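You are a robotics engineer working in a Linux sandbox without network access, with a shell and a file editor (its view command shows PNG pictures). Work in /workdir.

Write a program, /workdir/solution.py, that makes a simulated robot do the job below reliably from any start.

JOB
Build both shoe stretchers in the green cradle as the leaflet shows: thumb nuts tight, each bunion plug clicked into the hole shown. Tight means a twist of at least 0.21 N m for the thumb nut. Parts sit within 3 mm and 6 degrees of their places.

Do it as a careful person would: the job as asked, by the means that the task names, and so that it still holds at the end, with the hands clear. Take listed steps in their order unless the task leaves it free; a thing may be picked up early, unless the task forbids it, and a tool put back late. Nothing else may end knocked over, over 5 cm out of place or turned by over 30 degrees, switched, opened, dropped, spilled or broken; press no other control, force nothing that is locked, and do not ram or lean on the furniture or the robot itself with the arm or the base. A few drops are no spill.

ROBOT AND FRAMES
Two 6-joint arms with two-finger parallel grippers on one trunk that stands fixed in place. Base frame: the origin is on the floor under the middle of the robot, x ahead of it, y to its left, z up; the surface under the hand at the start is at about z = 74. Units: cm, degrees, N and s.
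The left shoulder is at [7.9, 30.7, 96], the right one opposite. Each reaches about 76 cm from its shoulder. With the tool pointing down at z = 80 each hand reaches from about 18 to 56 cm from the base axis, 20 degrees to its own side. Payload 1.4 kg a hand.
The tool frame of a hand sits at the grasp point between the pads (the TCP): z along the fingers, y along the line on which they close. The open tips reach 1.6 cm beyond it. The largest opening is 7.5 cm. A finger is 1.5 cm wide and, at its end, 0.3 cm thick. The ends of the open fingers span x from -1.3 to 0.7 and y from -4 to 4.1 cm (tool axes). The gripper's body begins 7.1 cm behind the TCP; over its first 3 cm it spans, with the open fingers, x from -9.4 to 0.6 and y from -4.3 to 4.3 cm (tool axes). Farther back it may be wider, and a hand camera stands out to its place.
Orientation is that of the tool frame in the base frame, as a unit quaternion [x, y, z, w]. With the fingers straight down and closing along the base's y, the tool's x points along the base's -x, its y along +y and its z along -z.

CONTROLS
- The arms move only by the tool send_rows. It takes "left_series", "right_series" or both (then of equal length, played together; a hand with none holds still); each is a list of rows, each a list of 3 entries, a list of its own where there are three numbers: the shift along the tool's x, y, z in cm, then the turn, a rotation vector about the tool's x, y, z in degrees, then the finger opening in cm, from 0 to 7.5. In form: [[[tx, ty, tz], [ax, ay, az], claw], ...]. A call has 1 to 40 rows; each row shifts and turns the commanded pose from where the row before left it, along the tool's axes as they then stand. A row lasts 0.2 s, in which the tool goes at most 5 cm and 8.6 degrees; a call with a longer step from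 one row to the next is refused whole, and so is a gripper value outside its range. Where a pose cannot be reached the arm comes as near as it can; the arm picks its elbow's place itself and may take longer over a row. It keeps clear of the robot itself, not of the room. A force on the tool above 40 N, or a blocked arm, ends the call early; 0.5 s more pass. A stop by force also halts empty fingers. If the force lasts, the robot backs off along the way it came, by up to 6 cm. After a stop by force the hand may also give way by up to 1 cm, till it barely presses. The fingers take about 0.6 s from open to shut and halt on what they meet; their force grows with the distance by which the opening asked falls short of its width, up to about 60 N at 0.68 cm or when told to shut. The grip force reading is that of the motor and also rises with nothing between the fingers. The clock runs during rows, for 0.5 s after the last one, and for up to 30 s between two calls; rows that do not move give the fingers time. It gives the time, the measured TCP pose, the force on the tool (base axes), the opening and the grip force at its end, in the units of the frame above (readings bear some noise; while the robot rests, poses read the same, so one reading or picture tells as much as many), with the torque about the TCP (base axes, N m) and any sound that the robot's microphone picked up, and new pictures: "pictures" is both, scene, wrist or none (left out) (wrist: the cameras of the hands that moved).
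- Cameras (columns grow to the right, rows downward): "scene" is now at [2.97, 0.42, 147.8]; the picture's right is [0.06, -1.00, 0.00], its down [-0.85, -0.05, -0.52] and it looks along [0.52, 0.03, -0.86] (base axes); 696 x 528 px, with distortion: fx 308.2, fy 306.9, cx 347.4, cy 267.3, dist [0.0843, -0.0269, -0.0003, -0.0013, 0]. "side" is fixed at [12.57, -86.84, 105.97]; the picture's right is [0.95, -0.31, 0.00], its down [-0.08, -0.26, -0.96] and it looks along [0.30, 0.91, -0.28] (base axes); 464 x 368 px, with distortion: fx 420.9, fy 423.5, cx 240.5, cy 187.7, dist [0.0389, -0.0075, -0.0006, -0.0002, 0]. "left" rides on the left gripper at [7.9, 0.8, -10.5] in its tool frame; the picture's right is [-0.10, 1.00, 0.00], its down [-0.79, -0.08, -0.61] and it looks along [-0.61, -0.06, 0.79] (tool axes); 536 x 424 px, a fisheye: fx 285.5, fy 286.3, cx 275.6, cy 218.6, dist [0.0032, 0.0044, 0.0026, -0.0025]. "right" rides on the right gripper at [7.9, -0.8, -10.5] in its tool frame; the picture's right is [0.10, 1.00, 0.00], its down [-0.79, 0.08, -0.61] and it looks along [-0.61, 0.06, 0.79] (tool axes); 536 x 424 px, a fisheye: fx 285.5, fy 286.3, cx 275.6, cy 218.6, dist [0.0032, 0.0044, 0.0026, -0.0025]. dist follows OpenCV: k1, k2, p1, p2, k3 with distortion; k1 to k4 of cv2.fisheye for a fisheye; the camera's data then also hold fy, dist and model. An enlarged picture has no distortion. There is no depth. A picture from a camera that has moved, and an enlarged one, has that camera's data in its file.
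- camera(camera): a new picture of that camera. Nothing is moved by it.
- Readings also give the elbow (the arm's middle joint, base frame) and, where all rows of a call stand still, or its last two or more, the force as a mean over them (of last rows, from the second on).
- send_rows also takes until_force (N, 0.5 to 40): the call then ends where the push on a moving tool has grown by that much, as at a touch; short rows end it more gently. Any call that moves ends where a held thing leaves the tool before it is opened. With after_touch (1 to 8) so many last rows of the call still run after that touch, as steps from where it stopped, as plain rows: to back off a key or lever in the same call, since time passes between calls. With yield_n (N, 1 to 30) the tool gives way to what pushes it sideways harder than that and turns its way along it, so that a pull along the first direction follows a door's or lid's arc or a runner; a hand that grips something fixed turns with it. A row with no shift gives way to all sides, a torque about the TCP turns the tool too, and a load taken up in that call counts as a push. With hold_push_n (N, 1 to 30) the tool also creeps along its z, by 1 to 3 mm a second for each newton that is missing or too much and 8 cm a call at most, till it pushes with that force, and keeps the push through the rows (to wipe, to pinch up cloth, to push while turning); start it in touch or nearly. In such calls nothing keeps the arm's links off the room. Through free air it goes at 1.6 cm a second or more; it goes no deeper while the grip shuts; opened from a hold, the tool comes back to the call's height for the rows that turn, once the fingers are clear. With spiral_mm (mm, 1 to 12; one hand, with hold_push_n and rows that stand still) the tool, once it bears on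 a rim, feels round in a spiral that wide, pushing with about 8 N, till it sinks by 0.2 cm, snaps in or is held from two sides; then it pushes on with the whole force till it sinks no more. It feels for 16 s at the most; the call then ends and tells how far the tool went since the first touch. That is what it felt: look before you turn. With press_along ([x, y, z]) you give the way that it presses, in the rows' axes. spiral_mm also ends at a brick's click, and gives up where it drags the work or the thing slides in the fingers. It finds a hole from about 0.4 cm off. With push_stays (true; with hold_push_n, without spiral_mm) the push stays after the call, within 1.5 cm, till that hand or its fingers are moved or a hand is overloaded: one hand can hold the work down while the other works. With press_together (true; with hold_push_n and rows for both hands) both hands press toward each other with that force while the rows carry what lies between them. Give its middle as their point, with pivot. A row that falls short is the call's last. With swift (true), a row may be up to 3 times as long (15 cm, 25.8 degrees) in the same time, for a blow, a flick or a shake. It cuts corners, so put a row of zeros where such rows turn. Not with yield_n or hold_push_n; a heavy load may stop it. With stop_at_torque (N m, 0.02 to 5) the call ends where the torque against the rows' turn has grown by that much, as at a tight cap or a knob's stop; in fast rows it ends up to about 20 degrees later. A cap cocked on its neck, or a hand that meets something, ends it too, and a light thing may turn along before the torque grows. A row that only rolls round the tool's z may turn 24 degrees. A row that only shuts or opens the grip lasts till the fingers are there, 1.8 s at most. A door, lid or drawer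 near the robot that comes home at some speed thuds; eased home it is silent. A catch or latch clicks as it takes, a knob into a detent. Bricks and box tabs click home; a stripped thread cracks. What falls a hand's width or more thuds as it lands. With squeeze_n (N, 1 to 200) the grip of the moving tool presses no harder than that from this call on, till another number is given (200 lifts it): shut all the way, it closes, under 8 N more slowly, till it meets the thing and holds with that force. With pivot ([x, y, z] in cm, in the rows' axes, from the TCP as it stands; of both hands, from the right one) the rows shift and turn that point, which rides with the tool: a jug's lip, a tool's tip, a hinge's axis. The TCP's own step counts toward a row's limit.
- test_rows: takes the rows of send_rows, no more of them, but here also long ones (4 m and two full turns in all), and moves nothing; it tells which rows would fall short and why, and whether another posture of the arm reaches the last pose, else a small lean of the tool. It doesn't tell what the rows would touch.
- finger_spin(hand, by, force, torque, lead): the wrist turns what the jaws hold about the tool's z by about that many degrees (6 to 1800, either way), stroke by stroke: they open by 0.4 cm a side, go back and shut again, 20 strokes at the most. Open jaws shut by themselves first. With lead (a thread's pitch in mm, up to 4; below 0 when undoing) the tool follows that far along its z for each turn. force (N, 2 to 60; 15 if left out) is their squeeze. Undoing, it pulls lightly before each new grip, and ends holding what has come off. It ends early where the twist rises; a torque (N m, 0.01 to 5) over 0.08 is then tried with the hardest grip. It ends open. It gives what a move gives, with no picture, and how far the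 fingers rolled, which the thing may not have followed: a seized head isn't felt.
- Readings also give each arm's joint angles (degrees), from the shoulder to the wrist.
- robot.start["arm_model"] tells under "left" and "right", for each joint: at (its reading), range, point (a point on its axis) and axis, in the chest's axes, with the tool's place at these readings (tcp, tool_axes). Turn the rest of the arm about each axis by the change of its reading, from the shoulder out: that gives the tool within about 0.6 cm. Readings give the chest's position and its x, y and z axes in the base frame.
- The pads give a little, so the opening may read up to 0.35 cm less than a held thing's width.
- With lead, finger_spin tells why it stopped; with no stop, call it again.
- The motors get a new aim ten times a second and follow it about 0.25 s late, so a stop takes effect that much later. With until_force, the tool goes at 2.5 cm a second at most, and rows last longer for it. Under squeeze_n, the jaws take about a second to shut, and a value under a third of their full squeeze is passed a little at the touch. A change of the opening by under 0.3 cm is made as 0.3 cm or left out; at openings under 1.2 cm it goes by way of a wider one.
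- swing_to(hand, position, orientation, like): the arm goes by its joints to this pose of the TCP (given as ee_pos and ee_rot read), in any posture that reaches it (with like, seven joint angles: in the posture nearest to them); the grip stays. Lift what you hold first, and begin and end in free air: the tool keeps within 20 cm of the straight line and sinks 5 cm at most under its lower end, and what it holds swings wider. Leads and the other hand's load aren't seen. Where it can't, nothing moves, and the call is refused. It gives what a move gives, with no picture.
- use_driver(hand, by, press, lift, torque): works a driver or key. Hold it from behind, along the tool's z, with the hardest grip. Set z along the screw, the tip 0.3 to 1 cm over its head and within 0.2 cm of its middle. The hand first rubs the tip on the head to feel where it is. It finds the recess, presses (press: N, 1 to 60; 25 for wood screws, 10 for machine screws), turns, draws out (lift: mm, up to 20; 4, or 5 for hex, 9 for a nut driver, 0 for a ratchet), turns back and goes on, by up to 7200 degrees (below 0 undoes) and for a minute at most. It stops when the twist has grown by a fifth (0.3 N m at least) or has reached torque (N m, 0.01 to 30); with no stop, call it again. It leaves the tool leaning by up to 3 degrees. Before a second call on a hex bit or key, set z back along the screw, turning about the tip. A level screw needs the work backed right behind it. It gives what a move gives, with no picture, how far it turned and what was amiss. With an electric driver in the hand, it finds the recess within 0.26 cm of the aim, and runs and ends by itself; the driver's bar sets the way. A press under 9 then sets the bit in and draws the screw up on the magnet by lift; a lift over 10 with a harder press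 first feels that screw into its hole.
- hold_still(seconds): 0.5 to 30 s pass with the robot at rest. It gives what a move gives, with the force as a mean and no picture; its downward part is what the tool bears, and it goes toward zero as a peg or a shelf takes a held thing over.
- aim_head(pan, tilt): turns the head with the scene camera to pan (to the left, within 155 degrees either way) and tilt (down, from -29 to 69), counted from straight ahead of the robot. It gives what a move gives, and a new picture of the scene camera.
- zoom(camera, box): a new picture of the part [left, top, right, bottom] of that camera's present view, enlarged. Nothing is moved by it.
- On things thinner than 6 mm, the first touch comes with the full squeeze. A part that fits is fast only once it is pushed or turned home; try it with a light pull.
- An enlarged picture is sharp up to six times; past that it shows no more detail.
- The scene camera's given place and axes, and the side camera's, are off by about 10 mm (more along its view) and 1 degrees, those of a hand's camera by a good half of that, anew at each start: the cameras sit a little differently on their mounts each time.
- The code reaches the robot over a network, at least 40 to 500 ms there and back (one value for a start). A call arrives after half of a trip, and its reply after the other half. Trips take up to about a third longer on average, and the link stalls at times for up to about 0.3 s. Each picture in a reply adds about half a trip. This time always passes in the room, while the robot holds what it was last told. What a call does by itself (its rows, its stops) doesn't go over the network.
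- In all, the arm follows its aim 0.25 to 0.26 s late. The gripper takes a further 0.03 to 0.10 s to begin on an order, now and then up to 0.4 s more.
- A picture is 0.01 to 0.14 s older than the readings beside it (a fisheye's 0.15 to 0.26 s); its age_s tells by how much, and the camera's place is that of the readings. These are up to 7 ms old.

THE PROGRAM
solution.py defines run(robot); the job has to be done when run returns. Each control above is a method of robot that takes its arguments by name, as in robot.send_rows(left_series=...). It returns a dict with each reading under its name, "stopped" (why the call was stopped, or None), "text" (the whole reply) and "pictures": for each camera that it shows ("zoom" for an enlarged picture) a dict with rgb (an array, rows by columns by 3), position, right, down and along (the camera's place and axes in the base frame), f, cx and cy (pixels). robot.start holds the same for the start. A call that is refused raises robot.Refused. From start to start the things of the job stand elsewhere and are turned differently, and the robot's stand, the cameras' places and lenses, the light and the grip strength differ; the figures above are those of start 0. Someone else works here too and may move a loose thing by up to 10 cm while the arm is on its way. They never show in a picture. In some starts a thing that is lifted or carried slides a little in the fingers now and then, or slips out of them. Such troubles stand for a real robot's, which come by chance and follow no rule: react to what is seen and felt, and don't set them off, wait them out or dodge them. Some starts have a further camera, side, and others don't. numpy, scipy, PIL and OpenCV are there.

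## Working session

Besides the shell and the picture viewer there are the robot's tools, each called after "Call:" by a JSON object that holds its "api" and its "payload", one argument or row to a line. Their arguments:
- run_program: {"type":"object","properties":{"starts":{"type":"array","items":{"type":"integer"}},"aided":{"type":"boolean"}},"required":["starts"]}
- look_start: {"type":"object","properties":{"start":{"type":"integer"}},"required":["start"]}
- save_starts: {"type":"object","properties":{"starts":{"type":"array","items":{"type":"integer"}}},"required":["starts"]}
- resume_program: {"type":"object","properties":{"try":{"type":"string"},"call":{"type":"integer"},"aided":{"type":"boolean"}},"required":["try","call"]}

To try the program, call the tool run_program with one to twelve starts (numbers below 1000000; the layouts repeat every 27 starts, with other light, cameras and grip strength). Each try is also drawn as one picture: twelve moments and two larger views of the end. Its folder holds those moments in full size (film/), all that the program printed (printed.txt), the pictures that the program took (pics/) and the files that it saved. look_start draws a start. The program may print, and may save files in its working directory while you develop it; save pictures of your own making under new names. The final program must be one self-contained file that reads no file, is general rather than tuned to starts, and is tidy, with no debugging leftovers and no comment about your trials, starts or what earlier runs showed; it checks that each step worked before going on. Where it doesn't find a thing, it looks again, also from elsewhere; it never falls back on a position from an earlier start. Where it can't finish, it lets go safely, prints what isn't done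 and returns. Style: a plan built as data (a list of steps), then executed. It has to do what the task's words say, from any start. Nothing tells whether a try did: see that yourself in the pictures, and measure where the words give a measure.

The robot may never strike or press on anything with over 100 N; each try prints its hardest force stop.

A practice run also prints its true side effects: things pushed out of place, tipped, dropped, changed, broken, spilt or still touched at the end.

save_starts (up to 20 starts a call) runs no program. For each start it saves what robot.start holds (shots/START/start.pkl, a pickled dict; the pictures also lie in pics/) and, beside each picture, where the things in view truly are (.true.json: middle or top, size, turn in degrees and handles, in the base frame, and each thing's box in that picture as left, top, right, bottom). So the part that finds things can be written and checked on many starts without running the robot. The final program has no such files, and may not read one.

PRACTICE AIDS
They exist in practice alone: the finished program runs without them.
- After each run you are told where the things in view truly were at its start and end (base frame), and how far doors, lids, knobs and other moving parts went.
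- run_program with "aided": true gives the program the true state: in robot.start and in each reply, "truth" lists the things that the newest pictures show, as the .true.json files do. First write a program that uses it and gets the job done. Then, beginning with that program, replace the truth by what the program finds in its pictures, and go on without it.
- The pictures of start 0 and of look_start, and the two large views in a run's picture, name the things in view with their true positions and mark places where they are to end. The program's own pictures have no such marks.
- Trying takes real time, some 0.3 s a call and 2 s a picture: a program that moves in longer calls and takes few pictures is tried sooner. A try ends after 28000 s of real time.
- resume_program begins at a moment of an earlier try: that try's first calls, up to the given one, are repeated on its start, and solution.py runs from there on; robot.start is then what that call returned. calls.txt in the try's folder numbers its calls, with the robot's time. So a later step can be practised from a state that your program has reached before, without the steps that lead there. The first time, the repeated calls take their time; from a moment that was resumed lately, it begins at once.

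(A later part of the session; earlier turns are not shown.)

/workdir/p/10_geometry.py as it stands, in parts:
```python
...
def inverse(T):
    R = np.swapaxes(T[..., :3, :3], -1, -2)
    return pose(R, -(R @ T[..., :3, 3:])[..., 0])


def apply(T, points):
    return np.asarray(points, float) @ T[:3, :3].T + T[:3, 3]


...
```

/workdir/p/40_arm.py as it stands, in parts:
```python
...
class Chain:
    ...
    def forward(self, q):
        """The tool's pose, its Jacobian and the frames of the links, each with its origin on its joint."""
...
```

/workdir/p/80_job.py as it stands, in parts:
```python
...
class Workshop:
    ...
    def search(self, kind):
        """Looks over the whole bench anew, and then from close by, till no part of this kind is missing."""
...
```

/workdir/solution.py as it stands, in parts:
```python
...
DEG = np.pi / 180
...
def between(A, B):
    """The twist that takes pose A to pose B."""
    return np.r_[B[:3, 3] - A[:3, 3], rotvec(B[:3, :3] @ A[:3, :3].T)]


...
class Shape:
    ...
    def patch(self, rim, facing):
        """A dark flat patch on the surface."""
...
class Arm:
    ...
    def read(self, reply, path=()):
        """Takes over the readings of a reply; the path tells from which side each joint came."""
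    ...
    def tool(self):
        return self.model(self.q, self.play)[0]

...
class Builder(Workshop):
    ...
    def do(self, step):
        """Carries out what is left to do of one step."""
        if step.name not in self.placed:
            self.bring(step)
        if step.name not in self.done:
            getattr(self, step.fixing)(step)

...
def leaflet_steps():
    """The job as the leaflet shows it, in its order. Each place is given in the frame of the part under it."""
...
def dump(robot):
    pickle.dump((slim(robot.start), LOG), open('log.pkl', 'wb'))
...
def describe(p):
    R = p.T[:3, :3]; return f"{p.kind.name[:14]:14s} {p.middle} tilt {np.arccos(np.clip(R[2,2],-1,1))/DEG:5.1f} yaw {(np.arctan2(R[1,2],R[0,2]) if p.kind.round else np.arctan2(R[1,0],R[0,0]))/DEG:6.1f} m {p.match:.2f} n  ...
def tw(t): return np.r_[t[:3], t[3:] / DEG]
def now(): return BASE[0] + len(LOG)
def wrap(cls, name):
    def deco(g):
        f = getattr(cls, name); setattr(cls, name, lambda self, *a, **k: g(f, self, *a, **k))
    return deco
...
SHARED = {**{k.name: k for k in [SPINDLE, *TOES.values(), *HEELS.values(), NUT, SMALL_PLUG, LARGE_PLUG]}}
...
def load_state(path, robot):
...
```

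View /workdir/viz/m.png

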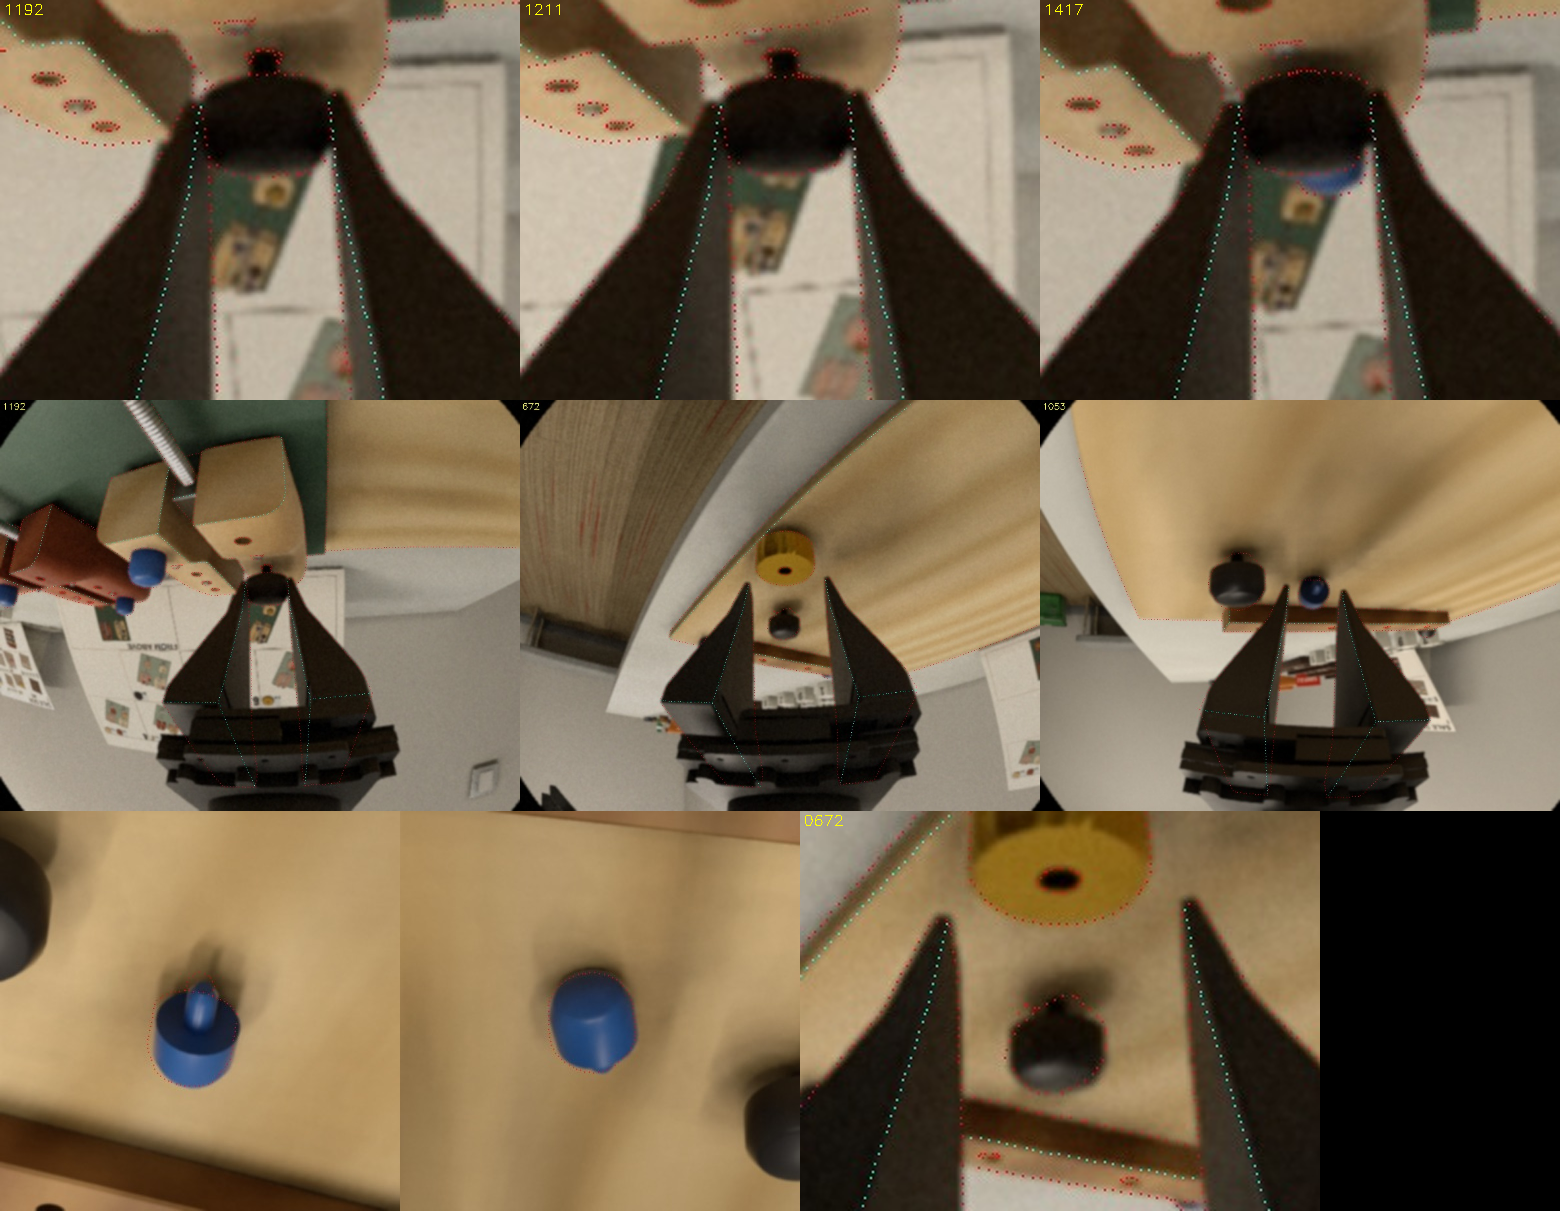

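```bash
cd /workdir && cat > rp.py <<'E'
"""replays a run with its own solution.py; usage: from rp import replay; g=load(run); ...patch...; go(g,run)"""
import pickle,glob,os,cv2,numpy as np
class EndOfLog(BaseException): pass
def fat(r):
    if not isinstance(r,dict): return r
    r=dict(r); r['pictures']={n:{**p,'rgb':cv2.imdecode(p['rgb'],1)} for n,p in r['pictures'].items()}; return r
class Replay:
    class Refused(Exception): pass
    def __init__(s,run,upto=10**9):
        st,s.log=pickle.load(open(f'/workdir/runs/{run}/log.pkl','rb')); s.start=fat(st); s.i=0; s.upto=upto
    def __getattr__(s,name):
        def call(**k):
            if s.i>=min(len(s.log),s.upto): raise EndOfLog()
            n,kk,r=s.log[s.i]
            if n!=name: raise EndOfLog(f'{s.i}: {n} logged, {name} asked')
            s.i+=1
            if isinstance(r,tuple): raise s.Refused(r[1])
            return fat(r)
        return call
def load(run):
    os.makedirs(f'/tmp/rp{os.getpid()}',exist_ok=True); os.chdir(f'/tmp/rp{os.getpid()}')
    g={'__name__':'sol'}; exec(compile(open(f'/workdir/runs/{run}/solution.py').read(),'sol','exec'),g)
    g['keep']=lambda *a:None; g['overlay']=lambda *a,**k:np.zeros((4,4,3),np.uint8); g['save_state']=lambda b:None; g['dump']=lambda r:None; g['slim']=lambda r:None
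    return g
def go(g,run,upto=10**9):
    try: g['run'](Replay(run,upto))
    except EndOfLog as e: print('end of log',e)
E
cat > r1.py <<'E'
import sys; from rp import *
run=sys.argv[1]; g=load(run); globals().update({k:v for k,v in g.items() if k not in('run','__name__','load','resume')})
D=[]
@wrap(Scene,'orient')
def _(f,self,part,views):
    rec=dict(n=now(),kind=part.kind.name,T=part.T.copy(),cov=part.cov,views=[{k:v for k,v in x.__dict__.items() if k not in('hand','tones')} for x in views],hands=[[(next(n for n,s in SHARED.items() if s is b.shape),b.T,b.grow) for b in x.hand] for x in views],
       others=[(p.kind.name,p.T.copy(),p.seated) for p in self.parts if p is not part],who=traceback.extract_stack()[-3].name)
    f(self,part,views); rec['out']=part.T.copy(); rec['match']=part.match
    if rec['who']=='examine': D.append(rec)
@wrap(Workshop,'look')
def _(f,self,arm,view=None):
    h=arm.held; g0=h and h.grasp; v=f(self,arm,view)
    if h and h.grasp is not g0: print(now(),'SLID',h.kind.name,tw(between(g0,h.grasp)),round(h.match,2),flush=True)
    return v
@wrap(Arm,'move')
def _(f,self,T,*a,**k):
    f(self,T,*a,**k); e=between(T,self.tool())
    if np.linalg.norm(e[:3])>.7: print(now(),'SHORT',self.name,tw(e),'q',self.q/DEG,'aim-q',(self.aim-self.q)/DEG,self.reply[self.name+'_ft_force'],self.reply[self.name+'_elbow'],flush=True)
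go(g,run); pickle.dump(D,open(f'/workdir/ex_{run}.pkl','wb'))
E
(time python3 r1.py 038_start12 > r1a.txt 2>&1) 2>&1 | grep real & (python3 r1.py 034_start9 > r1b.txt 2>&1) ; wait; cut -c1-250 r1a.txt; grep -v SHORT r1b.txt| cut -c1-200
```

```text
real	0m39.521s
665 SHORT left [ 1.87 -1.36  0.76 -1.19 -0.96  2.46] q [50.41 56.92 61.91 37.2  89.77  7.12] aim-q [ 1.87 -4.7   9.51 -4.72 -0.16 -2.71] [3.1, -3.3, 0.2] [21.39, 11.39, 110.4]
667 SHORT left [ 1.41 -1.63  1.05 -1.52 -1.    1.2 ] q [50.92 57.98 64.5  33.25 89.29  6.5 ] aim-q [ 1.82 -4.26  8.91 -4.61 -0.84 -2.64] [3.3, -3.4, -0.9] [21.41, 11.1, 109.98]
669 SHORT left [ 1.7  -2.    1.45 -2.13 -1.4   1.07] q [50.96 58.18 63.44 33.28 89.27  6.43] aim-q [ 1.82 -4.42  9.98 -4.78 -0.77 -2.54] [4.1, -4.4, 0.1] [21.4, 11.0, 109.89]
671 SHORT left [ 1.37 -1.67  0.61 -1.37 -0.83  1.03] q [51.03 58.63 64.4  32.8  89.34  6.41] aim-q [ 1.76 -4.87  9.1  -4.4  -0.81 -2.54] [6.7, -8.4, -1.8] [21.41, 10.9, 109.69]
673 SHORT left [ 1.27 -1.57  0.47 -1.29 -0.65  0.9 ] q [51.   58.52 64.86 32.48 89.26  6.31] aim-q [ 1.81 -4.8   8.66 -4.22 -0.66 -2.46] [5.0, -5.4, -1.2] [21.41, 10.89, 109.8]
cedar thumb nut: the fingers missed the thumb nut
end of log 270: camera logged, send_rows asked
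right cedar toe half: the right arm stopped: stopped in row 7 (right hand): the held thing left the tool; the commanded pose is now the measured one
247 SLID right cedar toe half [ 0.46 -0.01  1.5  -1.48 -0.52  0.42] 0.84
314 SLID beech heel block [ 0.09  0.1   0.51 -0.26  0.42 -0.53] 0.77
end of log 493: camera logged, send_rows asked
```

```bash
cd /workdir && python3 - <<'E'
import pickle,numpy as np
st,L=pickle.load(open('/workdir/runs/038_start12/log.pkl','rb'))
for i in range(654,668):
    n,k,r=L[i-427]
    if n=='send_rows':
        s=[a for a in k if 'series' in a][0]; a=s[:-7]
        print(i+1,a,len(k[s]),r[a+'_joint angles'],r[a+'_ee_pos'],r['clock'],[l for l in r['text'].split('\n') if not l.startswith(('left_','right_','chest','head','clock'))])
print(st['arm_model']['left']['range'])
n,k,r=L[662-427]; print(np.array([x[0]+x[1] for x in k['left_series']]))
print(r['text'])
E
```

```text
655 left 39 [45.5, 44.8, 0.0, 80.8, 29.0, 75.1, -19.0] [39.34, -8.01, 82.06] 1197.8 ["left joints allow a turn about the tool's z of: [100.0, -140.0]"]
658 left 23 [-49.0, 7.6, 0.0, 96.8, 76.0, 89.9, -45.4] [21.68, 52.75, 97.85] 1204.4 ["left joints allow a turn about the tool's z of: [70.0, -170.0]"]
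659 right 15 [22.4, 26.7, 0.0, 108.5, 38.8, 69.0, -66.3] [38.62, -14.21, 82.02] 1208.2 ["right joints allow a turn about the tool's z of: [190.0, -50.0]"]
662 right 15 [-47.2, 12.2, 0.0, 91.0, 76.8, 90.2, -46.8] [23.82, -54.08, 98.08] 1214.6 ["right joints allow a turn about the tool's z of: [170.0, -70.0]"]
663 left 27 [50.2, 55.2, 0.0, 59.5, 42.0, 88.4, 7.6] [39.69, -12.09, 82.5] 1220.8 ["left joints allow a turn about the tool's z of: [130.0, -110.0]"]
665 left 6 [50.4, 56.9, 0.0, 61.9, 37.2, 89.8, 7.1] [40.08, -12.18, 80.11] 1223.4 ["left joints allow a turn about the tool's z of: [120.0, -110.0]"]
667 left 6 [50.9, 58.0, 0.0, 64.5, 33.2, 89.3, 6.5] [39.58, -12.48, 78.21] 1225.9 ["left joints allow a turn about the tool's z of: [120.0, -110.0]"]
[[-148.0, 173.0], [-88.0, 118.0], [0.0, 0.0], [2.0, 175.0], [-88.0, 88.0], [2.0, 178.0], [-118.0, 118.0]]
[[-2.02 -1.52  0.68 -1.43 -1.48 -0.2 ]
 [-3.01 -1.08  0.61 -0.64 -1.03  2.41]
 [-3.25 -1.67  0.72  0.66 -1.99  2.43]
 [-2.95 -1.59  0.8  -0.27 -1.12  2.43]
 [-2.91 -1.85  0.86 -0.13 -1.19  2.42]
 [-2.84 -2.1   0.91  0.01 -1.24  2.42]
 [-2.76 -2.35  0.96  0.15 -1.28  2.4 ]
 [-2.66 -2.6   1.02  0.29 -1.31  2.39]
 [-2.53 -2.83  1.06  0.45 -1.34  2.37]
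 [-2.39 -3.07  1.11  0.59 -1.34  2.35]
 [-2.23 -3.3   1.15  0.75 -1.35  2.33]
 [-2.05 -3.52  1.19  0.91 -1.33  2.31]
 [-1.86 -3.72  1.22  1.05 -1.31  2.29]
 [-1.64 -3.91  1.25  1.21 -1.28  2.26]
 [-0.75 -2.02  0.65  0.66 -0.62  1.12]
 [-0.7  -2.06  0.66  0.7  -0.61  1.12]
 [-0.63 -2.1   0.66  0.73 -0.6   1.1 ]
 [-0.57 -2.14  0.67  0.78 -0.58  1.1 ]
 [-0.51 -2.18  0.68  0.8  -0.57  1.09]
 [-0.44 -2.21  0.67  0.85 -0.55  1.08]
 [-0.38 -2.25  0.69  0.88 -0.52  1.08]
 [-0.31 -2.28  0.68  0.91 -0.51  1.06]
 [-0.24 -2.31  0.69  0.95 -0.49  1.06]
 [-0.17 -2.33  0.69  0.98 -0.46  1.05]
 [-0.09 -2.36  0.7   1.02 -0.44  1.04]
 [-0.03 -2.38  0.69  1.04 -0.41  1.03]
 [ 0.   -0.   -0.    0.   -0.   -0.  ]]
clock: 1220.8
left_ee_pos: [39.69, -12.09, 82.5]
left_ee_rot: [0.359, 0.911, -0.109, 0.17]
left_ft_force: [-5.1, 6.5, -0.8]
left_wrist_torque: [0.02, 0.08, -0.05]
left_gripper_width: 3.99
left_finger_force: 0.0
left_joint angles: [50.2, 55.2, 0.0, 59.5, 42.0, 88.4, 7.6]
left_elbow: [21.11, 11.81, 111.09]
right_ee_pos: [23.83, -54.11, 98.12]
right_ee_rot: [0.004, 1.0, -0.003, 0.0]
right_ft_force: [-0.5, 0.0, -1.7]
right_wrist_torque: [-0.03, -0.06, 0.06]
right_gripper_width: 7.45
right_finger_force: 0.0
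right_joint angles: [-47.2, 12.1, 0.0, 90.9, 76.8, 90.2, -46.8]
right_elbow: [11.08, -35.49, 121.8]
left joints allow a turn about the tool's z of: [130.0, -110.0]
chest position: [-0.01, 0.02, 96.0]
chest axes: [[1.0, 0.0, 0.0], [0.0, 1.0, 0.0], [0.0, 0.0, 1.0]]
head pan, tilt: [5.1, 56.1]
```

```bash
cd /workdir && cat > r2.py <<'E'
import sys; from rp import *
run=sys.argv[1]; g=load(run); globals().update({k:v for k,v in g.items() if k not in('run','__name__','load','resume')})
@wrap(Arm,'follow')
def _(f,self,path,claw=None,free=True):
    f(self,path,claw,free)
    if self.name=='left': print(now(),len(path),int(free),'q',self.q/DEG,'aim-q',(self.aim-self.q)/DEG,'tool',tw(between(self.read_pose,self.commanded))[:3],flush=True)
go(g,run,240)
E
python3 r2.py 038_start12 | awk 'NR%3==0 || $2>8' | cut -c1-170
```

```text
428 13 1 q [-47.29  11.72  90.71  76.42  89.8  -47.3 ] aim-q [-0.   -0.7   0.69  0.68 -0.28 -0.22] tool [-0.35 -0.47  0.08]
445 20 1 q [ 40.23  47.48  74.7   44.02  77.24 -29.86] aim-q [ 0.    1.01 -0.09 -0.16 -0.4   0.33] tool [-0.2  -0.   -0.75]
447 3 1 q [ 39.54  49.72  76.07  39.99  77.22 -30.02] aim-q [-0.2   1.14 -0.17 -0.03 -0.43 -0.43] tool [-0.13  0.2  -0.82]
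454 13 1 q [27.48 38.77 78.35 48.27 97.62 29.77] aim-q [-0.14 -1.1   0.41 -0.48  0.58  0.58] tool [0.27 0.13 0.67]
459 3 1 q [28.09 39.5  81.39 44.   97.98 29.59] aim-q [ 0.18 -1.03 -0.15  0.8  -0.22 -0.05] tool [-0.16 -0.15  0.81]
462 3 1 q [28.13 39.13 81.4  43.58 98.19 29.09] aim-q [ 0.14 -0.89 -0.16  0.58 -0.14 -0.42] tool [-0.07 -0.09  0.72]
466 3 1 q [27.98 39.1  81.4  44.02 98.03 29.9 ] aim-q [ 0.3  -0.86 -0.16  0.33  0.02 -0.14] tool [-0.01 -0.25  0.71]
469 8 0 q [28.13 40.3  80.99 44.27 97.88 28.73] aim-q [ 0.14  1.78  0.25 -0.07 -0.15  0.01] tool [-0.51  0.11 -1.45]
475 3 1 q [27.92 40.17 80.91 44.87 97.45 29.16] aim-q [-0.15  0.25  0.17  0.09 -0.14 -0.32] tool [-0.13  0.2  -0.25]
479 3 1 q [27.88 39.17 81.06 44.3  97.4  30.81] aim-q [-0.11 -0.97  0.02  0.11 -0.22 -0.28] tool [ 0.1  -0.01  0.71]
481 9 0 q [27.8  40.2  81.1  44.32 97.68 31.37] aim-q [-0.02  1.85 -0.02  0.09 -0.22 -0.18] tool [-0.41  0.17 -1.4 ]
483 3 0 q [27.82 38.85 78.77 47.41 97.71 31.31] aim-q [-0.05 -0.95 -0.72  0.26 -0.25 -0.12] tool [ 0.36 -0.21  1.05]
488 3 1 q [27.5  39.71 80.61 44.51 97.31 30.16] aim-q [-0.18 -1.26  0.06  0.19 -0.46 -0.59] tool [0.12 0.   0.92]
492 3 1 q [27.48 39.92 80.59 44.91 97.08 31.52] aim-q [-0.16  0.45  0.08 -0.22 -0.2  -0.31] tool [-0.02  0.11 -0.37]
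495 3 1 q [27.42 39.23 80.78 44.56 97.1  31.1 ] aim-q [-0.11 -0.86 -0.1   0.12 -0.13 -0.24] tool [ 0.16 -0.    0.71]
498 3 1 q [27.29 39.83 80.8  44.38 96.71 30.43] aim-q [ 0.02  0.48 -0.12 -0.17 -0.09 -0.14] tool [ 0.01 -0.04 -0.29]
503 6 0 q [28.11 39.52 80.9  43.39 98.13 29.55] aim-q [ 0.1  -1.   -0.58  0.46  0.21 -0.12] tool [ 0.26 -0.16  1.03]
505 25 1 q [-22.01  27.49 107.49  49.82  70.13 -94.5 ] aim-q [ 0.34  0.5   0.45 -0.33  0.31  0.62] tool [-0.28 -0.2  -0.45]
508 30 1 q [ -8.19  26.4  108.43  48.93 109.13 100.5 ] aim-q [ 0.09 -0.51  0.16  0.15  0.38  0.1 ] tool [-0.04  0.06  0.24]
511 3 1 q [-22.47  29.   108.08  45.28  89.78  79.57] aim-q [-0.11  0.52  0.93 -0.57 -0.39  1.66] tool [-0.33 -0.21 -0.58]
517 1 0 q [-22.16  35.07 111.48  36.    89.6   80.14] aim-q [-0.36 -1.13  0.88 -0.61 -0.38  2.79] tool [0.2  0.18 0.37]
523 6 0 q [-22.3   29.51 108.11  44.7   90.18  80.2 ] aim-q [-0.18 -0.95 -0.77  0.41  0.05  2.75] tool [0.71 0.39 0.81]
526 24 1 q [ 17.88  39.    79.2   64.58  88.76 -73.29] aim-q [ 0.16  0.26 -0.66  0.36  0.06 -0.  ] tool [ 0.14 -0.15  0.11]
530 3 1 q [ 18.02  39.64  81.6   61.71  89.58 -75.9 ] aim-q [ 0.04  0.15  0.63 -0.14 -0.3  -0.  ] tool [-0.34 -0.01 -0.36]
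534 3 1 q [ 18.03  39.77  81.72  61.73  89.68 -76.28] aim-q [ 0.03  0.02  0.5  -0.16 -0.25 -0.21] tool [-0.19 -0.02 -0.23]
541 29 1 q [  6.    34.01  87.33  61.03  88.71 105.3 ] aim-q [-0.32 -0.72  0.72 -0.27 -0.25  1.29] tool [-0.02  0.19  0.19]
545 37 0 q [  17.86   34.98   91.67   55.88   89.63 -104.88] aim-q [-0.37 -0.78  0.68 -0.23  0.12 -0.03] tool [-0.06  0.35  0.25]
547 38 0 q [  6.1   35.8   89.2   57.58  88.69 105.35] aim-q [ 0.28 -1.11  1.18 -0.6  -0.26  1.34] tool [-0.15 -0.22  0.29]
552 37 0 q [  17.97   35.09   91.61   55.81   89.8  -104.67] aim-q [-0.38 -0.83  0.84 -0.37 -0.08 -0.23] tool [-0.09  0.3   0.2 ]
554 38 0 q [  5.93  35.8   89.09  57.59  88.61 105.22] aim-q [ 0.43 -1.01  1.34 -0.74 -0.2   1.44] tool [-0.23 -0.31  0.15]
558 37 0 q [  17.85   35.09   91.66   55.7    89.68 -104.79] aim-q [-0.28 -0.7   0.85 -0.45  0.05 -0.12] tool [-0.11  0.27  0.12]
560 38 0 q [  6.11  35.78  89.51  57.14  88.6  105.41] aim-q [ 0.27 -0.9   1.04 -0.51 -0.21  1.25] tool [-0.15 -0.21  0.19]
563 1 0 q [  6.22  35.9   89.91  56.22  88.61 105.38] aim-q [ 0.15  0.67  1.05 -0.46 -0.21  1.27] tool [-0.5  -0.09 -0.88]
565 37 0 q [  17.81   35.51   91.35   55.77   89.56 -104.53] aim-q [-0.25 -1.03  1.24 -0.71  0.18 -0.43] tool [-0.14  0.28  0.2 ]
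567 38 0 q [  6.04  35.92  89.61  57.1   88.6  105.09] aim-q [ 0.35 -0.96  1.02 -0.63 -0.21  1.55] tool [-0.08 -0.26  0.25]
569 1 0 q [  6.19  36.3   89.83  56.01  88.56 105.13] aim-q [ 0.2   0.38  1.16 -0.34 -0.18  1.39] tool [-0.54 -0.1  -0.72]
572 37 0 q [  17.78   35.45   91.65   55.48   89.47 -104.98] aim-q [-0.29 -0.88  1.   -0.53  0.28 -0.05] tool [-0.11  0.33  0.2 ]
574 38 0 q [  6.11  36.18  89.3   57.22  88.63 105.27] aim-q [ 0.27 -1.12  1.39 -0.92 -0.26  1.34] tool [-0.14 -0.22  0.19]
578 37 0 q [  17.85   35.47   91.94   55.2    89.5  -104.79] aim-q [-0.37 -0.79  0.71 -0.36  0.25 -0.24] tool [-0.01  0.36  0.25]
580 38 0 q [  6.06  35.93  89.92  56.61  88.6  105.2 ] aim-q [ 0.31 -0.79  0.8  -0.4  -0.24  1.38] tool [-0.09 -0.24  0.23]
584 37 0 q [  17.87   35.63   91.62   55.44   89.77 -104.55] aim-q [-0.42 -0.95  1.14 -0.69 -0.05 -0.52] tool [-0.08  0.32  0.17]
586 38 0 q [  6.02  36.31  89.21  57.01  88.57 105.08] aim-q [ 0.34 -1.17  1.56 -0.85 -0.21  1.47] tool [-0.26 -0.25  0.17]
591 1 0 q [ 5.82 37.04 88.88 56.3  88.7  99.2 ] aim-q [-0.31  0.82 -0.74 -0.57  0.53 -0.29] tool [ 0.5   0.33 -0.31]
594 1 0 q [ 5.81 40.1  83.7  58.63 88.56 81.35] aim-q [-0.36  0.77 -0.75  0.09  0.68 -0.31] tool [ 0.26  0.42 -0.3 ]
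597 31 0 q [  17.69   35.21   91.99   55.14   89.56 -104.97] aim-q [-0.3  -0.56  0.88 -0.52  0.23 -0.01] tool [-0.12  0.34  0.03]
599 38 0 q [  6.02  36.21  89.73  56.8   88.55 105.3 ] aim-q [ 0.33 -1.03  1.13 -0.77 -0.2   1.22] tool [-0.07 -0.26  0.25]
603 1 0 q [ 5.79 37.46 88.93 56.02 88.7  98.82] aim-q [-0.28  0.49 -0.76  0.3  -0.4   0.14] tool [0.25 0.07 0.01]
606 1 0 q [ 6.13 40.23 84.23 57.92 88.67 81.62] aim-q [ 0.23  0.71 -1.23  0.68  0.58 -0.56] tool [ 0.2  -0.   -0.04]
609 31 0 q [  17.73   35.6    92.12   54.81   89.51 -105.  ] aim-q [-0.34 -0.87  0.79 -0.3   0.28  0.02] tool [-0.06  0.36  0.28]
611 38 0 q [  6.13  36.32  89.61  56.57  88.62 104.97] aim-q [ 0.22 -1.08  1.31 -0.67 -0.27  1.55] tool [-0.18 -0.18  0.23]
614 1 0 q [  6.22  36.32  90.33  55.76  88.6  104.93] aim-q [ 0.23  0.56  1.05 -0.71 -0.26  0.1 ] tool [-0.48 -0.17 -0.79]
618 1 0 q [ 5.77 39.54 85.62 57.4  88.62 87.21] aim-q [-0.34  0.42 -0.76  0.28  0.64 -0.27] tool [ 0.28  0.4  -0.02]
621 1 0 q [ 6.62 42.71 80.19 59.91 88.73 69.74] aim-q [ 0.1   0.25 -0.56  0.11  0.53 -0.32] tool [ 0.19  0.08 -0.  ]
622 31 0 q [  17.62   35.61   92.1    54.6    88.86 -103.24] aim-q [-0.25 -0.84  0.9  -0.23  0.94 -1.76] tool [-0.    0.45  0.26]
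624 38 0 q [  6.03  36.07  90.19  56.17  88.58 105.18] aim-q [ 0.31 -0.78  0.81 -0.4  -0.24  1.33] tool [-0.09 -0.25  0.22]
626 1 0 q [  6.09  36.33  90.42  55.26  88.58 105.22] aim-q [ 0.25  0.58  0.98 -0.3  -0.24  1.27] tool [-0.53 -0.16 -0.76]
630 1 0 q [ 5.49 38.42 87.   57.32 88.43 94.4 ] aim-q [ 0.    0.57 -0.39 -0.48 -0.12 -1.52] tool [ 0.16 -0.07 -0.23]
633 1 0 q [ 6.12 41.41 81.91 59.2  88.88 76.12] aim-q [ 0.38  0.6  -0.52 -0.03  0.38 -0.94] tool [ 0.06 -0.15 -0.23]
638 1 0 q [  6.07  36.72  89.87  55.98  88.48 105.11] aim-q [ 0.28  0.31  1.37 -0.88 -0.2   1.33] tool [-0.47 -0.18 -0.75]
642 1 0 q [ 5.63 38.49 87.43 56.92 88.65 94.97] aim-q [-0.16  0.61 -0.96  0.02 -0.36 -2.12] tool [ 0.28 -0.02  0.  ]
647 1 0 q [  6.02  36.37  90.49  55.39  88.78 105.18] aim-q [ 0.29  0.56  0.94 -0.42  0.52  1.33] tool [-0.44  0.02 -0.81]
651 1 0 q [ 5.47 38.42 87.23 57.01 88.49 94.12] aim-q [-0.08  0.59 -0.61 -0.16 -0.18 -1.24] tool [ 0.21 -0.02 -0.15]
655 21 1 q [ 45.48  44.77  80.78  28.98  75.12 -19.  ] aim-q [ 1.42 -2.24  6.78 -2.84 -0.82 -1.29] tool [-2.59  0.71 -1.26]
658 19 1 q [-48.95   7.65  96.82  76.03  89.91 -45.4 ] aim-q [ 1.63  3.64 -4.45  0.99  0.64 -1.81] tool [1.55 0.98 0.13]
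663 20 1 q [50.22 55.2  59.51 42.02 88.42  7.56] aim-q [ 1.57 -3.58  8.04 -5.03 -0.36 -1.63] tool [-1.89  0.06 -0.54]
665 5 1 q [50.41 56.92 61.91 37.2  89.77  7.12] aim-q [ 1.87 -4.7   9.51 -4.72 -0.16 -2.71] tool [-2.46  0.55 -0.27]
end of log 
```

```bash
cd /workdir && cat > r2.py <<'E'
import sys; from rp import *
run=sys.argv[1]; g=load(run); globals().update({k:v for k,v in g.items() if k not in('run','__name__','load','resume')})
@wrap(Arm,'follow')
def _(f,self,path,claw=None,free=True):
    f(self,path,claw,free)
    if 650<now()<656:
        print(now(),len(path),int(free),'q',self.q/DEG,'aim-q',(self.aim-self.q)/DEG,'tool',tw(between(self.read_pose,self.commanded)),flush=True)
        if now()==655:
            for q in path: print('   ',q/DEG,apply(inverse(self.to_bench),self.chain.forward(q)[0][:3,3]))
go(g,run,240)
E
python3 r2.py 038_start12 | cut -c1-190; python3 - <<'E'
import pickle,numpy as np
np.set_printoptions(suppress=True,linewidth=200)
st,L=pickle.load(open('/workdir/runs/038_start12/log.pkl','rb'))
n,k,r=L[654-427]; print(np.array([x[0]+x[1] for x in k['left_series']]).T); print(L[653-427][2]['clock'],r['clock'],L[653-427][0])
E
```

```text
651 1 0 q [ 5.47 38.42 87.23 57.01 88.49 94.12] aim-q [-0.08  0.59 -0.61 -0.16 -0.18 -1.24] tool [ 0.21 -0.02 -0.15 -0.24 -0.18 -1.17]
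652 1 0 q [ 5.78 39.56 85.32 58.2  88.67 89.59] aim-q [ 0.43  0.45 -0.43 -0.59  0.58 -2.69] tool [ 0.12 -0.15 -0.18  0.42 -0.7  -3.13]
654 6 0 q [ 5.24 36.39 80.31 66.49 88.09 89.68] aim-q [-0.08 -0.67 -1.54  0.79  0.11 -2.78] tool [ 0.35  0.06  1.11 -0.13 -1.46 -2.69]
655 21 1 q [ 45.48  44.77  80.78  28.98  75.12 -19.  ] aim-q [ 1.42 -2.24  6.78 -2.84 -0.82 -1.29] tool [-2.59  0.71 -1.26  0.83  1.13 -2.92]
    [ 7.53 36.49 80.41 64.77 87.35 83.46] [46.04 19.54 87.7 ]
    [ 9.83 36.59 80.51 63.04 86.62 77.24] [45.75 17.78 87.63]
    [12.12 36.68 80.61 61.31 85.88 71.01] [45.4  16.08 87.55]
    [14.41 36.78 80.7  59.58 85.15 64.79] [45.   14.44 87.46]
    [16.7  36.88 80.8  57.85 84.42 58.57] [44.56 12.84 87.36]
    [19.   36.97 80.9  56.13 83.68 52.35] [44.11 11.29 87.24]
    [21.29 37.07 81.   54.4  82.95 46.12] [43.63  9.78 87.12]
    [23.58 37.17 81.1  52.67 82.22 39.9 ] [43.14  8.29 86.99]
    [25.87 37.26 81.2  50.94 81.48 33.68] [42.64  6.81 86.85]
    [28.17 37.36 81.29 49.22 80.75 27.45] [42.14  5.35 86.72]
    [30.46 37.45 81.39 47.49 80.01 21.23] [41.64  3.88 86.59]
    [32.75 37.55 81.49 45.76 79.28 15.01] [41.12  2.4  86.46]
    [35.04 37.65 81.59 44.03 78.55  8.79] [40.6   0.9  86.35]
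    [37.34 37.74 81.69 42.31 77.81  2.56] [40.05 -0.63 86.26]
    [39.63 37.84 81.78 40.58 77.08 -3.66] [39.48 -2.2  86.19]
    [41.92 37.94 81.88 38.85 76.35 -9.88] [38.87 -3.8  86.15]
    [ 44.21  38.03  81.98  37.12  75.61 -16.1 ] [38.22 -5.45 86.15]
    [ 46.51  38.13  82.08  35.4   74.88 -22.33] [37.5  -7.15 86.18]
    [ 46.51  38.13  82.08  35.4   74.88 -22.33] [37.5  -7.15 86.18]
    [ 46.54  40.11  84.43  30.95  74.76 -21.96] [37.52 -7.3  83.81]
    [ 46.57  42.1   86.79  26.5   74.64 -21.6 ] [37.44 -7.34 81.47]
end of log 
[[ 2.26  0.92  0.91  0.85  0.82  0.79  0.77  0.74  0.71  0.67  0.64  0.6   0.56  0.52  0.48  0.43  0.38  0.34  0.28  0.24  0.18  0.13  0.08  0.02 -0.03 -0.09 -0.15 -0.2  -0.25 -0.31 -0.37 -0.42
  -0.48 -0.53 -0.58  0.    1.    1.11 -0.  ]
 [-0.71  0.49  0.45 -0.18 -0.22 -0.26 -0.31 -0.34 -0.39 -0.43 -0.46 -0.5  -0.53 -0.56 -0.59 -0.61 -0.65 -0.66 -0.69 -0.7  -0.72 -0.73 -0.74 -0.75 -0.76 -0.75 -0.76 -0.75 -0.74 -0.73 -0.72 -0.71
  -0.68 -0.67 -0.64  0.    0.05  0.08  0.  ]
 [-0.03  0.96  0.95  0.1   0.1   0.12  0.12  0.12  0.14  0.14  0.15  0.16  0.16  0.17  0.18  0.19  0.2   0.2   0.21  0.22  0.23  0.23  0.24  0.25  0.26  0.27  0.28  0.28  0.29  0.3   0.31  0.31
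   0.32  0.34  0.34 -0.    2.15  2.06 -0.  ]
 [ 2.72 -0.87 -0.85  0.76  0.76  0.77  0.77  0.77  0.78  0.78  0.79  0.79  0.79  0.79  0.79  0.79  0.79  0.79  0.79  0.79  0.78  0.77  0.77  0.77  0.75  0.75  0.74  0.72  0.71  0.69  0.68  0.66
   0.64  0.62  0.6  -0.    0.08  0.09 -0.  ]
 [ 0.92  0.52  0.54  0.17  0.14  0.12  0.1   0.07  0.04  0.02 -0.   -0.03 -0.06 -0.09 -0.11 -0.14 -0.17 -0.19 -0.23 -0.25 -0.28 -0.32 -0.34 -0.38 -0.41 -0.44 -0.47 -0.5  -0.53 -0.57 -0.6  -0.64
  -0.66 -0.7  -0.73  0.   -0.13 -0.14  0.  ]
 [ 6.44  4.2   4.21  4.3   4.31  4.32  4.32  4.32  4.33  4.33  4.33  4.34  4.33  4.34  4.35  4.34  4.34  4.35  4.35  4.34  4.35  4.35  4.35  4.34  4.35  4.35  4.34  4.35  4.34  4.34  4.34  4.33
   4.34  4.33  4.33 -0.   -1.35 -0.3  -0.  ]]
1189.1 1197.8 send_rows
```

```bash
cd /workdir && cat > r3.py <<'E'
import sys; from rp import *
run=sys.argv[1]; g=load(run); globals().update({k:v for k,v in g.items() if k not in('run','__name__','load','resume')})
D={}
@wrap(Scene,'orient')
def _(f,self,part,views):
    rec=dict(n=R.i+first,kind=part.kind.name,T=part.T.copy(),cov=part.cov,views=[{k:v for k,v in x.__dict__.items() if k not in('hand','tones')} for x in views],hands=[[(next(n for n,s in SHARED.items() if s is b.shape),b.T,b.grow) for b in x.hand] for x in views],
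       others=[(p.kind.name,p.T.copy(),p.seated) for p in self.parts if p is not part],who=traceback.extract_stack()[-3].name)
    f(self,part,views); rec['out']=part.T.copy(); rec['match']=part.match
    if rec['who']=='examine': D[rec['n']]=rec; print(rec['n'],describe(part),flush=True)
@wrap(Workshop,'look')
def _(f,self,arm,view=None):
    h=arm.held; g0=h and h.grasp; v=f(self,arm,view)
    if h and h.grasp is not g0: print(R.i+first,'SLID',h.kind.name,tw(between(g0,h.grasp)),round(h.match,2),flush=True)
    return v
R=Replay(run); steps=leaflet_steps()
lines=[l for l in open(f'/workdir/runs/{run}/dev.txt') if '=====' in l and 'clock' in l]
first=int(lines[0][1:].split(']')[0]) if 'resume,' in open(f'/workdir/runs/{run}/solution.py').read()[-200:] else 0
for l in lines:
    n=int(l[1:].split(']')[0]); st=[s for s in steps if l.split('===== ')[1].startswith(s.name)]
    if not st or not st[0].kind.round: continue
    R.i=n-first; b=load_state(f'/workdir/runs/{run}/st/{n}.pkl',R); b.steps=steps
    try: b.do(st[0])
    except (EndOfLog,Exception) as e: print('   ',n,'until',R.i+first,e)
pickle.dump(list(D.values()),open(f'/workdir/ex_{run}.pkl','wb'))
E
(python3 r3.py 038_start12 > r1a.txt 2>&1) & (python3 r3.py 034_start9 > r1b.txt 2>&1) ; wait; cut -c1-150 r1a.txt r1b.txt; for r in runs/0[23]*; do echo -n "$r $(ls $r/v 2>/dev/null | grep -c x.jpg); "; done
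```

```text
510 thumb nut      [-16.67  24.37   0.91] tilt   0.6 yaw  -77.1 m 0.55 n 275
661 thumb nut      [-16.8  -26.29   0.9 ] tilt   0.6 yaw    3.6 m 0.66 n 289
    654 until 677 the fingers missed the thumb nut
689 thumb nut      [-16.81 -26.2    0.94] tilt   0.2 yaw   56.1 m 0.55 n 278
    683 until 691 264: camera logged, send_rows asked
834 small bunion p [-13.43  35.01   0.84] tilt  90.7 yaw -179.7 m 0.53 n 180
847 SLID small bunion plug [ 0.01  0.02  0.49  0.   -0.46  0.47] 0.74
859 small bunion p [-7.94 22.55  0.8 ] tilt  90.4 yaw  103.0 m 0.65 n 183
    828 until 882 455: camera logged, send_rows asked
905 small bunion p [-14.58 -40.95   0.86] tilt  90.2 yaw -169.9 m 0.61 n 172
914 SLID small bunion plug [-0.24 -0.01  0.23  0.03  1.57  0.11] 0.75
926 small bunion p [-10.54 -16.57   0.84] tilt  90.5 yaw -155.5 m 0.65 n 161
967 small bunion p [-13.51  42.53   0.85] tilt  90.0 yaw -167.4 m 0.64 n 159
976 SLID small bunion plug [0.1  0.   0.23 0.23 1.23 0.16] 0.63
1017 small bunion p [  4.84 -45.02  -0.07] tilt  89.8 yaw  158.2 m 0.54 n 131
1031 SLID small bunion plug [ 0.06 -0.02  0.41  0.12  3.55  0.27] 0.71
1043 small bunion p [ -7.83 -34.43   0.84] tilt  89.5 yaw   94.1 m 0.41 n 192
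    1010 until 1046 619: camera logged, send_rows asked
    1063 until 1065 the small bunion plug is not where it was
    1071 until 1076 the small bunion plug is not where it was
1088 small bunion p [ -7.15 -34.78   0.84] tilt  90.7 yaw  -55.5 m 0.63 n 185
1109 small bunion p [ -7.36 -28.83   0.84] tilt  90.2 yaw  118.9 m 0.59 n 199
1120 SLID small bunion plug [-0.11  0.01  0.34 -0.07 -0.49  0.13] 0.67
    1082 until 1138 711: camera logged, send_rows asked
1153 large bunion p [-2.75 28.99  1.15] tilt   1.1 yaw   53.2 m 0.74 n 178
1194 SLID large bunion plug [-0.11  0.02  0.26  0.08  3.22 -0.07] 0.63
    1146 until 1231 804: camera logged, send_rows asked
1391 large bunion p [-3.04 28.77  1.15] tilt   1.1 yaw   41.1 m 0.76 n 178
1407 SLID large bunion plug [-0.07 -0.    0.17 -0.62  2.35  0.52] 0.73
    1385 until 1413 986: camera logged, send_rows asked
    1445 until 1457 1030: send_rows logged, swing_to asked
1471 large bunion p [-12.28 -32.41   1.12] tilt   0.6 yaw  -32.2 m 0.56 n 175
    1464 until 1490 1063: send_rows logged, camera asked
1540 large bunion p [ 11.58 -42.64   0.95] tilt  46.8 yaw  -67.0 m 0.59 n 194
    1533 until 1549 1122: camera logged, send_rows asked
357 thumb nut      [-10.19  24.75   0.95] tilt   0.2 yaw  -72.8 m 0.82 n 270
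    351 until 364 364: camera logged, send_rows asked
490 thumb nut      [-11.01 -36.82   0.91] tilt   0.1 yaw  -60.3 m 0.58 n 297
    483 until 493 493: camera logged, send_rows asked
624 small bunion p [-3.87 31.54  0.82] tilt  90.3 yaw -167.8 m 0.60 n 173
    618 until 855 the small bunion plug does not go in
873 small bunion p [-3.37 32.41  0.76] tilt  91.1 yaw -172.1 m 0.46 n 173
897 SLID small bunion plug [-0.11  0.02  0.19 -0.28  3.41 -0.34] 0.78
922 small bunion p [ -1.36 -49.97  -0.06] tilt  90.2 yaw    4.1 m 0.57 n 223
943 small bunion p [ -7.58 -31.43   0.79] tilt  90.8 yaw  102.9 m 0.61 n 198
970 SLID small bunion plug [ 0.19  0.03  0.01 -0.47 -2.79  0.81] 0.53
982 small bunion p [ 16.51 -33.24   0.83] tilt  89.0 yaw -154.6 m 0.62 n 149
1008 small bunion p [ -4.47 -16.45   0.83] tilt  90.8 yaw  176.8 m 0.62 n 196
1060 small bunion p [-19.21  27.67  -0.08] tilt  90.3 yaw  -24.8 m 0.49 n 186
1086 small bunion p [ -1.25 -16.44   0.84] tilt  90.3 yaw -135.3 m 0.72 n 177
1097 SLID small bunion plug [ 0.04  0.02  0.38 -0.26  4.76 -0.31] 0.74
1144 large bunion p [-15.84 -43.49   1.17] tilt   0.2 yaw  117.8 m 0.62 n 184
1156 SLID large bunion plug [-0.09  0.02  0.3   1.89  3.54 -1.36] 0.75
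    1137 until 1170 1170: send_rows logged, camera asked
1191 large bunion p [ 5.14 45.24  0.33] tilt   1.7 yaw   22.8 m 0.62 n 179
1207 SLID large bunion plug [-0.05  0.02  0.12  0.12  5.38 -0.06] 0.76
    1185 until 1222 1222: camera logged, send_rows asked
1249 large bunion p [ 13.03 -40.52   1.14] tilt   0.4 yaw    2.5 m 0.67 n 194
    1242 until 1273 1273: camera logged, send_rows asked
runs/020_start0 2; runs/021_start0 0; runs/022_start0 0; runs/023_start0 0; runs/024_start0 0; runs/025_start0 0; runs/026_start0 0; runs/027_start0 2; runs/028_start0 0; runs/029_start0 0; runs/029_start3 0; runs/030_start0 0; runs/030_start1 0; runs/030_start5 0; runs/030_start6 0; runs/031_start0 16; runs/032_start0 0; runs/033_start0 0; runs/034_start12 0; runs/034_start9 13; runs/035_start0 0; runs/036_start12 0; runs/036_start16 8; runs/037_start12 0; runs/038_start12 18; 
```

```bash
cd /workdir && python3 - <<'E'
import pickle,numpy as np,re
from scipy.spatial.transform import Rotation as Ro
np.set_printoptions(suppress=True,linewidth=200,precision=2)
for run,base in (('038_start12',427),('034_start9',0)):
    st,L=pickle.load(open(f'/workdir/runs/{run}/log.pkl','rb'))
    dev=open(f'/workdir/runs/{run}/dev.txt').read()
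    last=None
    for i,(n,k,r) in enumerate(L):
        if n in('send_rows','swing_to') and isinstance(r,dict):
            if k.get('squeeze_n')==25:
                a=[a for a in k if 'series' in a][0][:-7]; R=Ro.from_quat(r[a+'_ee_rot']).as_matrix()
                m=re.search(rf'\[{i+base+3}\] picked width \S+ vs plan (.*)',dev)
                print(i+1+base,a[0],'moved(tool)',R.T@(np.array(r[a+'_ee_pos'])-last[a+'_ee_pos']),'grav',-R[2],'w',r[a+'_gripper_width'],'F',last[a+'_ft_force'][2],r[a+'_ft_force'][2],m and m[1])
            last=r
E
python3 - <<'E'
import cv2,numpy as np
def crop(n,x0=290,y0=230,w=240,h=180,s=1.6):
    im=cv2.imread(f'/workdir/runs/038_start12/v/{n:04d}.jpg'); im=cv2.resize(im[y0:y0+h,x0:x0+w],None,fx=s,fy=s,interpolation=cv2.INTER_CUBIC); cv2.putText(im,str(n),(3,14),0,.5,(0,255,255),1); return im
import os
have=sorted(int(f[:4]) for f in os.listdir('/workdir/runs/038_start12/v') if 'x' not in f)
rows=[]
for ns in ((847,914),(976,1031),(1120,1167)):
    rows.append(np.hstack([crop(k) for n in ns for k in (have[have.index(n)-1],n)]))
cv2.imwrite('/workdir/viz/m.png',np.vstack(rows))
E
```

```text
845 l moved(tool) [-0.14  0.04 -0.3 ] grav [-0.01  0.03  1.  ] w 1.48 F -2.1 0.0 [-0.02  0.01  0.48  0.   -0.62  0.77]
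868 l moved(tool) [-0.05 -0.14 -0.07] grav [-0.53 -0.07  0.84] w 1.48 F 2.2 2.0 [ 0.21  0.02  0.03 -0.09  0.9   0.15]
912 r moved(tool) [ 0.1  -0.02  0.09] grav [ 0.24 -0.05  0.97] w 1.48 F 2.7 2.1 [-0.16 -0.01  0.21  0.03  1.58  0.1 ]
934 l moved(tool) [-0.    0.17  0.08] grav [-0.49 -0.01  0.87] w 1.48 F 1.7 1.9 [-0.06  0.02  0.07 -0.06  0.04  0.1 ]
974 l moved(tool) [-0.25  0.14  0.13] grav [0.8  0.06 0.6 ] w 1.48 F 3.1 1.6 [0.04 0.   0.29 0.22 1.22 0.15]
1029 r moved(tool) [-0.34  0.06  0.03] grav [ 0.38 -0.29  0.88] w 1.48 F 1.8 1.5 [ 0.02 -0.02  0.4   0.16  3.74  0.34]
1054 r moved(tool) [-0.15  0.32 -0.27] grav [ 0.56 -0.16  0.81] w 0.0 F -2.7 -1.1 None
1095 r moved(tool) [ 0.03 -0.08  0.21] grav [ 0.02 -0.    1.  ] w 1.48 F 1.6 1.0 [-0.17 -0.01 -0.01 -0.    0.06 -0.01]
1118 r moved(tool) [-0.11 -0.11  0.02] grav [-0.46 -0.03  0.88] w 1.48 F 2.0 2.3 [ 0.08 -0.01 -0.01  0.05 -0.57 -0.08]
1165 l moved(tool) [-0.03 -0.02 -0.01] grav [0.58 0.02 0.82] w 2.2 F -2.5 -0.7 [-0.1   0.01 -0.06  0.01  0.68 -0.01]
1375 l moved(tool) [-0.02 -0.   -0.01] grav [0.63 0.05 0.77] w 2.17 F -0.5 -1.2 None
1403 l moved(tool) [-0.03  0.01  0.01] grav [0.57 0.02 0.82] w 2.2 F 2.7 1.5 [-0.13  0.02 -0.01 -0.13 -0.05  0.11]
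1481 l moved(tool) [-0.09 -0.04  0.  ] grav [0.66 0.06 0.75] w 2.2 F 1.3 1.0 [-0.03  0.02  0.02 -0.19  0.25  0.19]
1552 r moved(tool) [ 0.02 -0.15  0.01] grav [ 0.73 -0.19  0.66] w 2.28 F -1.6 0.4 [-0.35  0.05  0.04  0.37 -6.37  4.12]
1575 r moved(tool) [ 0.04 -0.02 -0.02] grav [-0.56 -0.03  0.83] w 2.17 F -1.4 0.8 [ 0.11 -0.01  0.04  0.02  1.46 -0.03]
636 l moved(tool) [-0.03 -0.01 -0.01] grav [ 0.69 -0.09  0.71] w 1.51 F 0.5 0.3 [-0.43  0.02  0.14 -0.02  0.69 -0.02]
857 l moved(tool) [-0.04  0.08  0.15] grav [-0.68  0.09  0.73] w 1.51 F 3.0 1.4 None
885 l moved(tool) [-0.    0.01  0.02] grav [ 0.63 -0.08  0.77] w 1.51 F 3.2 3.5 [-0.25  0.01 -0.06 -0.02 -0.17 -0.03]
929 r moved(tool) [ 0.03 -0.09 -0.01] grav [-0.06 -0.02  1.  ] w 1.48 F 2.5 2.4 [-0.03 -0.03  0.02 -0.    0.45 -0.13]
950 r moved(tool) [-0.04  0.02  0.  ] grav [-0.53 -0.07  0.85] w 1.48 F 2.3 1.8 [-0.04 -0.02  0.07  0.05  0.05 -0.08]
994 r moved(tool) [-0.24 -0.13 -0.21] grav [ 0.44 -0.02  0.9 ] w 1.48 F -1.7 -1.0 [ 0.05 -0.01  0.02  0.   -0.03  0.  ]
1021 l moved(tool) [ 0.07  0.1  -0.04] grav [ 0.76 -0.06  0.65] w 1.51 F -4.2 0.9 [ 0.16  0.01 -0.01  0.    0.27  0.  ]
1072 l moved(tool) [ 0.06 -0.14  0.19] grav [ 0.02 -0.27  0.96] w 1.48 F 2.9 0.7 [-0.1   0.02  0.2   0.01  0.37  0.07]
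1095 l moved(tool) [-0.19 -0.01 -0.09] grav [ 0.63 -0.05  0.77] w 1.48 F -1.3 -0.2 [-0.08  0.02  0.38 -0.22  4.51 -0.26]
1152 l moved(tool) [-0.02 -0.01  0.01] grav [ 0.57 -0.05  0.82] w 2.18 F 2.0 1.1 [ 0.09  0.02  0.04  0.01  1.75 -0.01]
1203 l moved(tool) [-0.    0.03 -0.01] grav [ 0.36 -0.07  0.93] w 2.18 F 1.1 1.0 [-0.28  0.02 -0.05  0.02  0.06 -0.01]
1261 r moved(tool) [ 0.04 -0.02  0.01] grav [0.58 0.03 0.82] w 2.18 F 1.0 2.2 [-0.21 -0.01 -0.07  0.02  0.41 -0.02]
```

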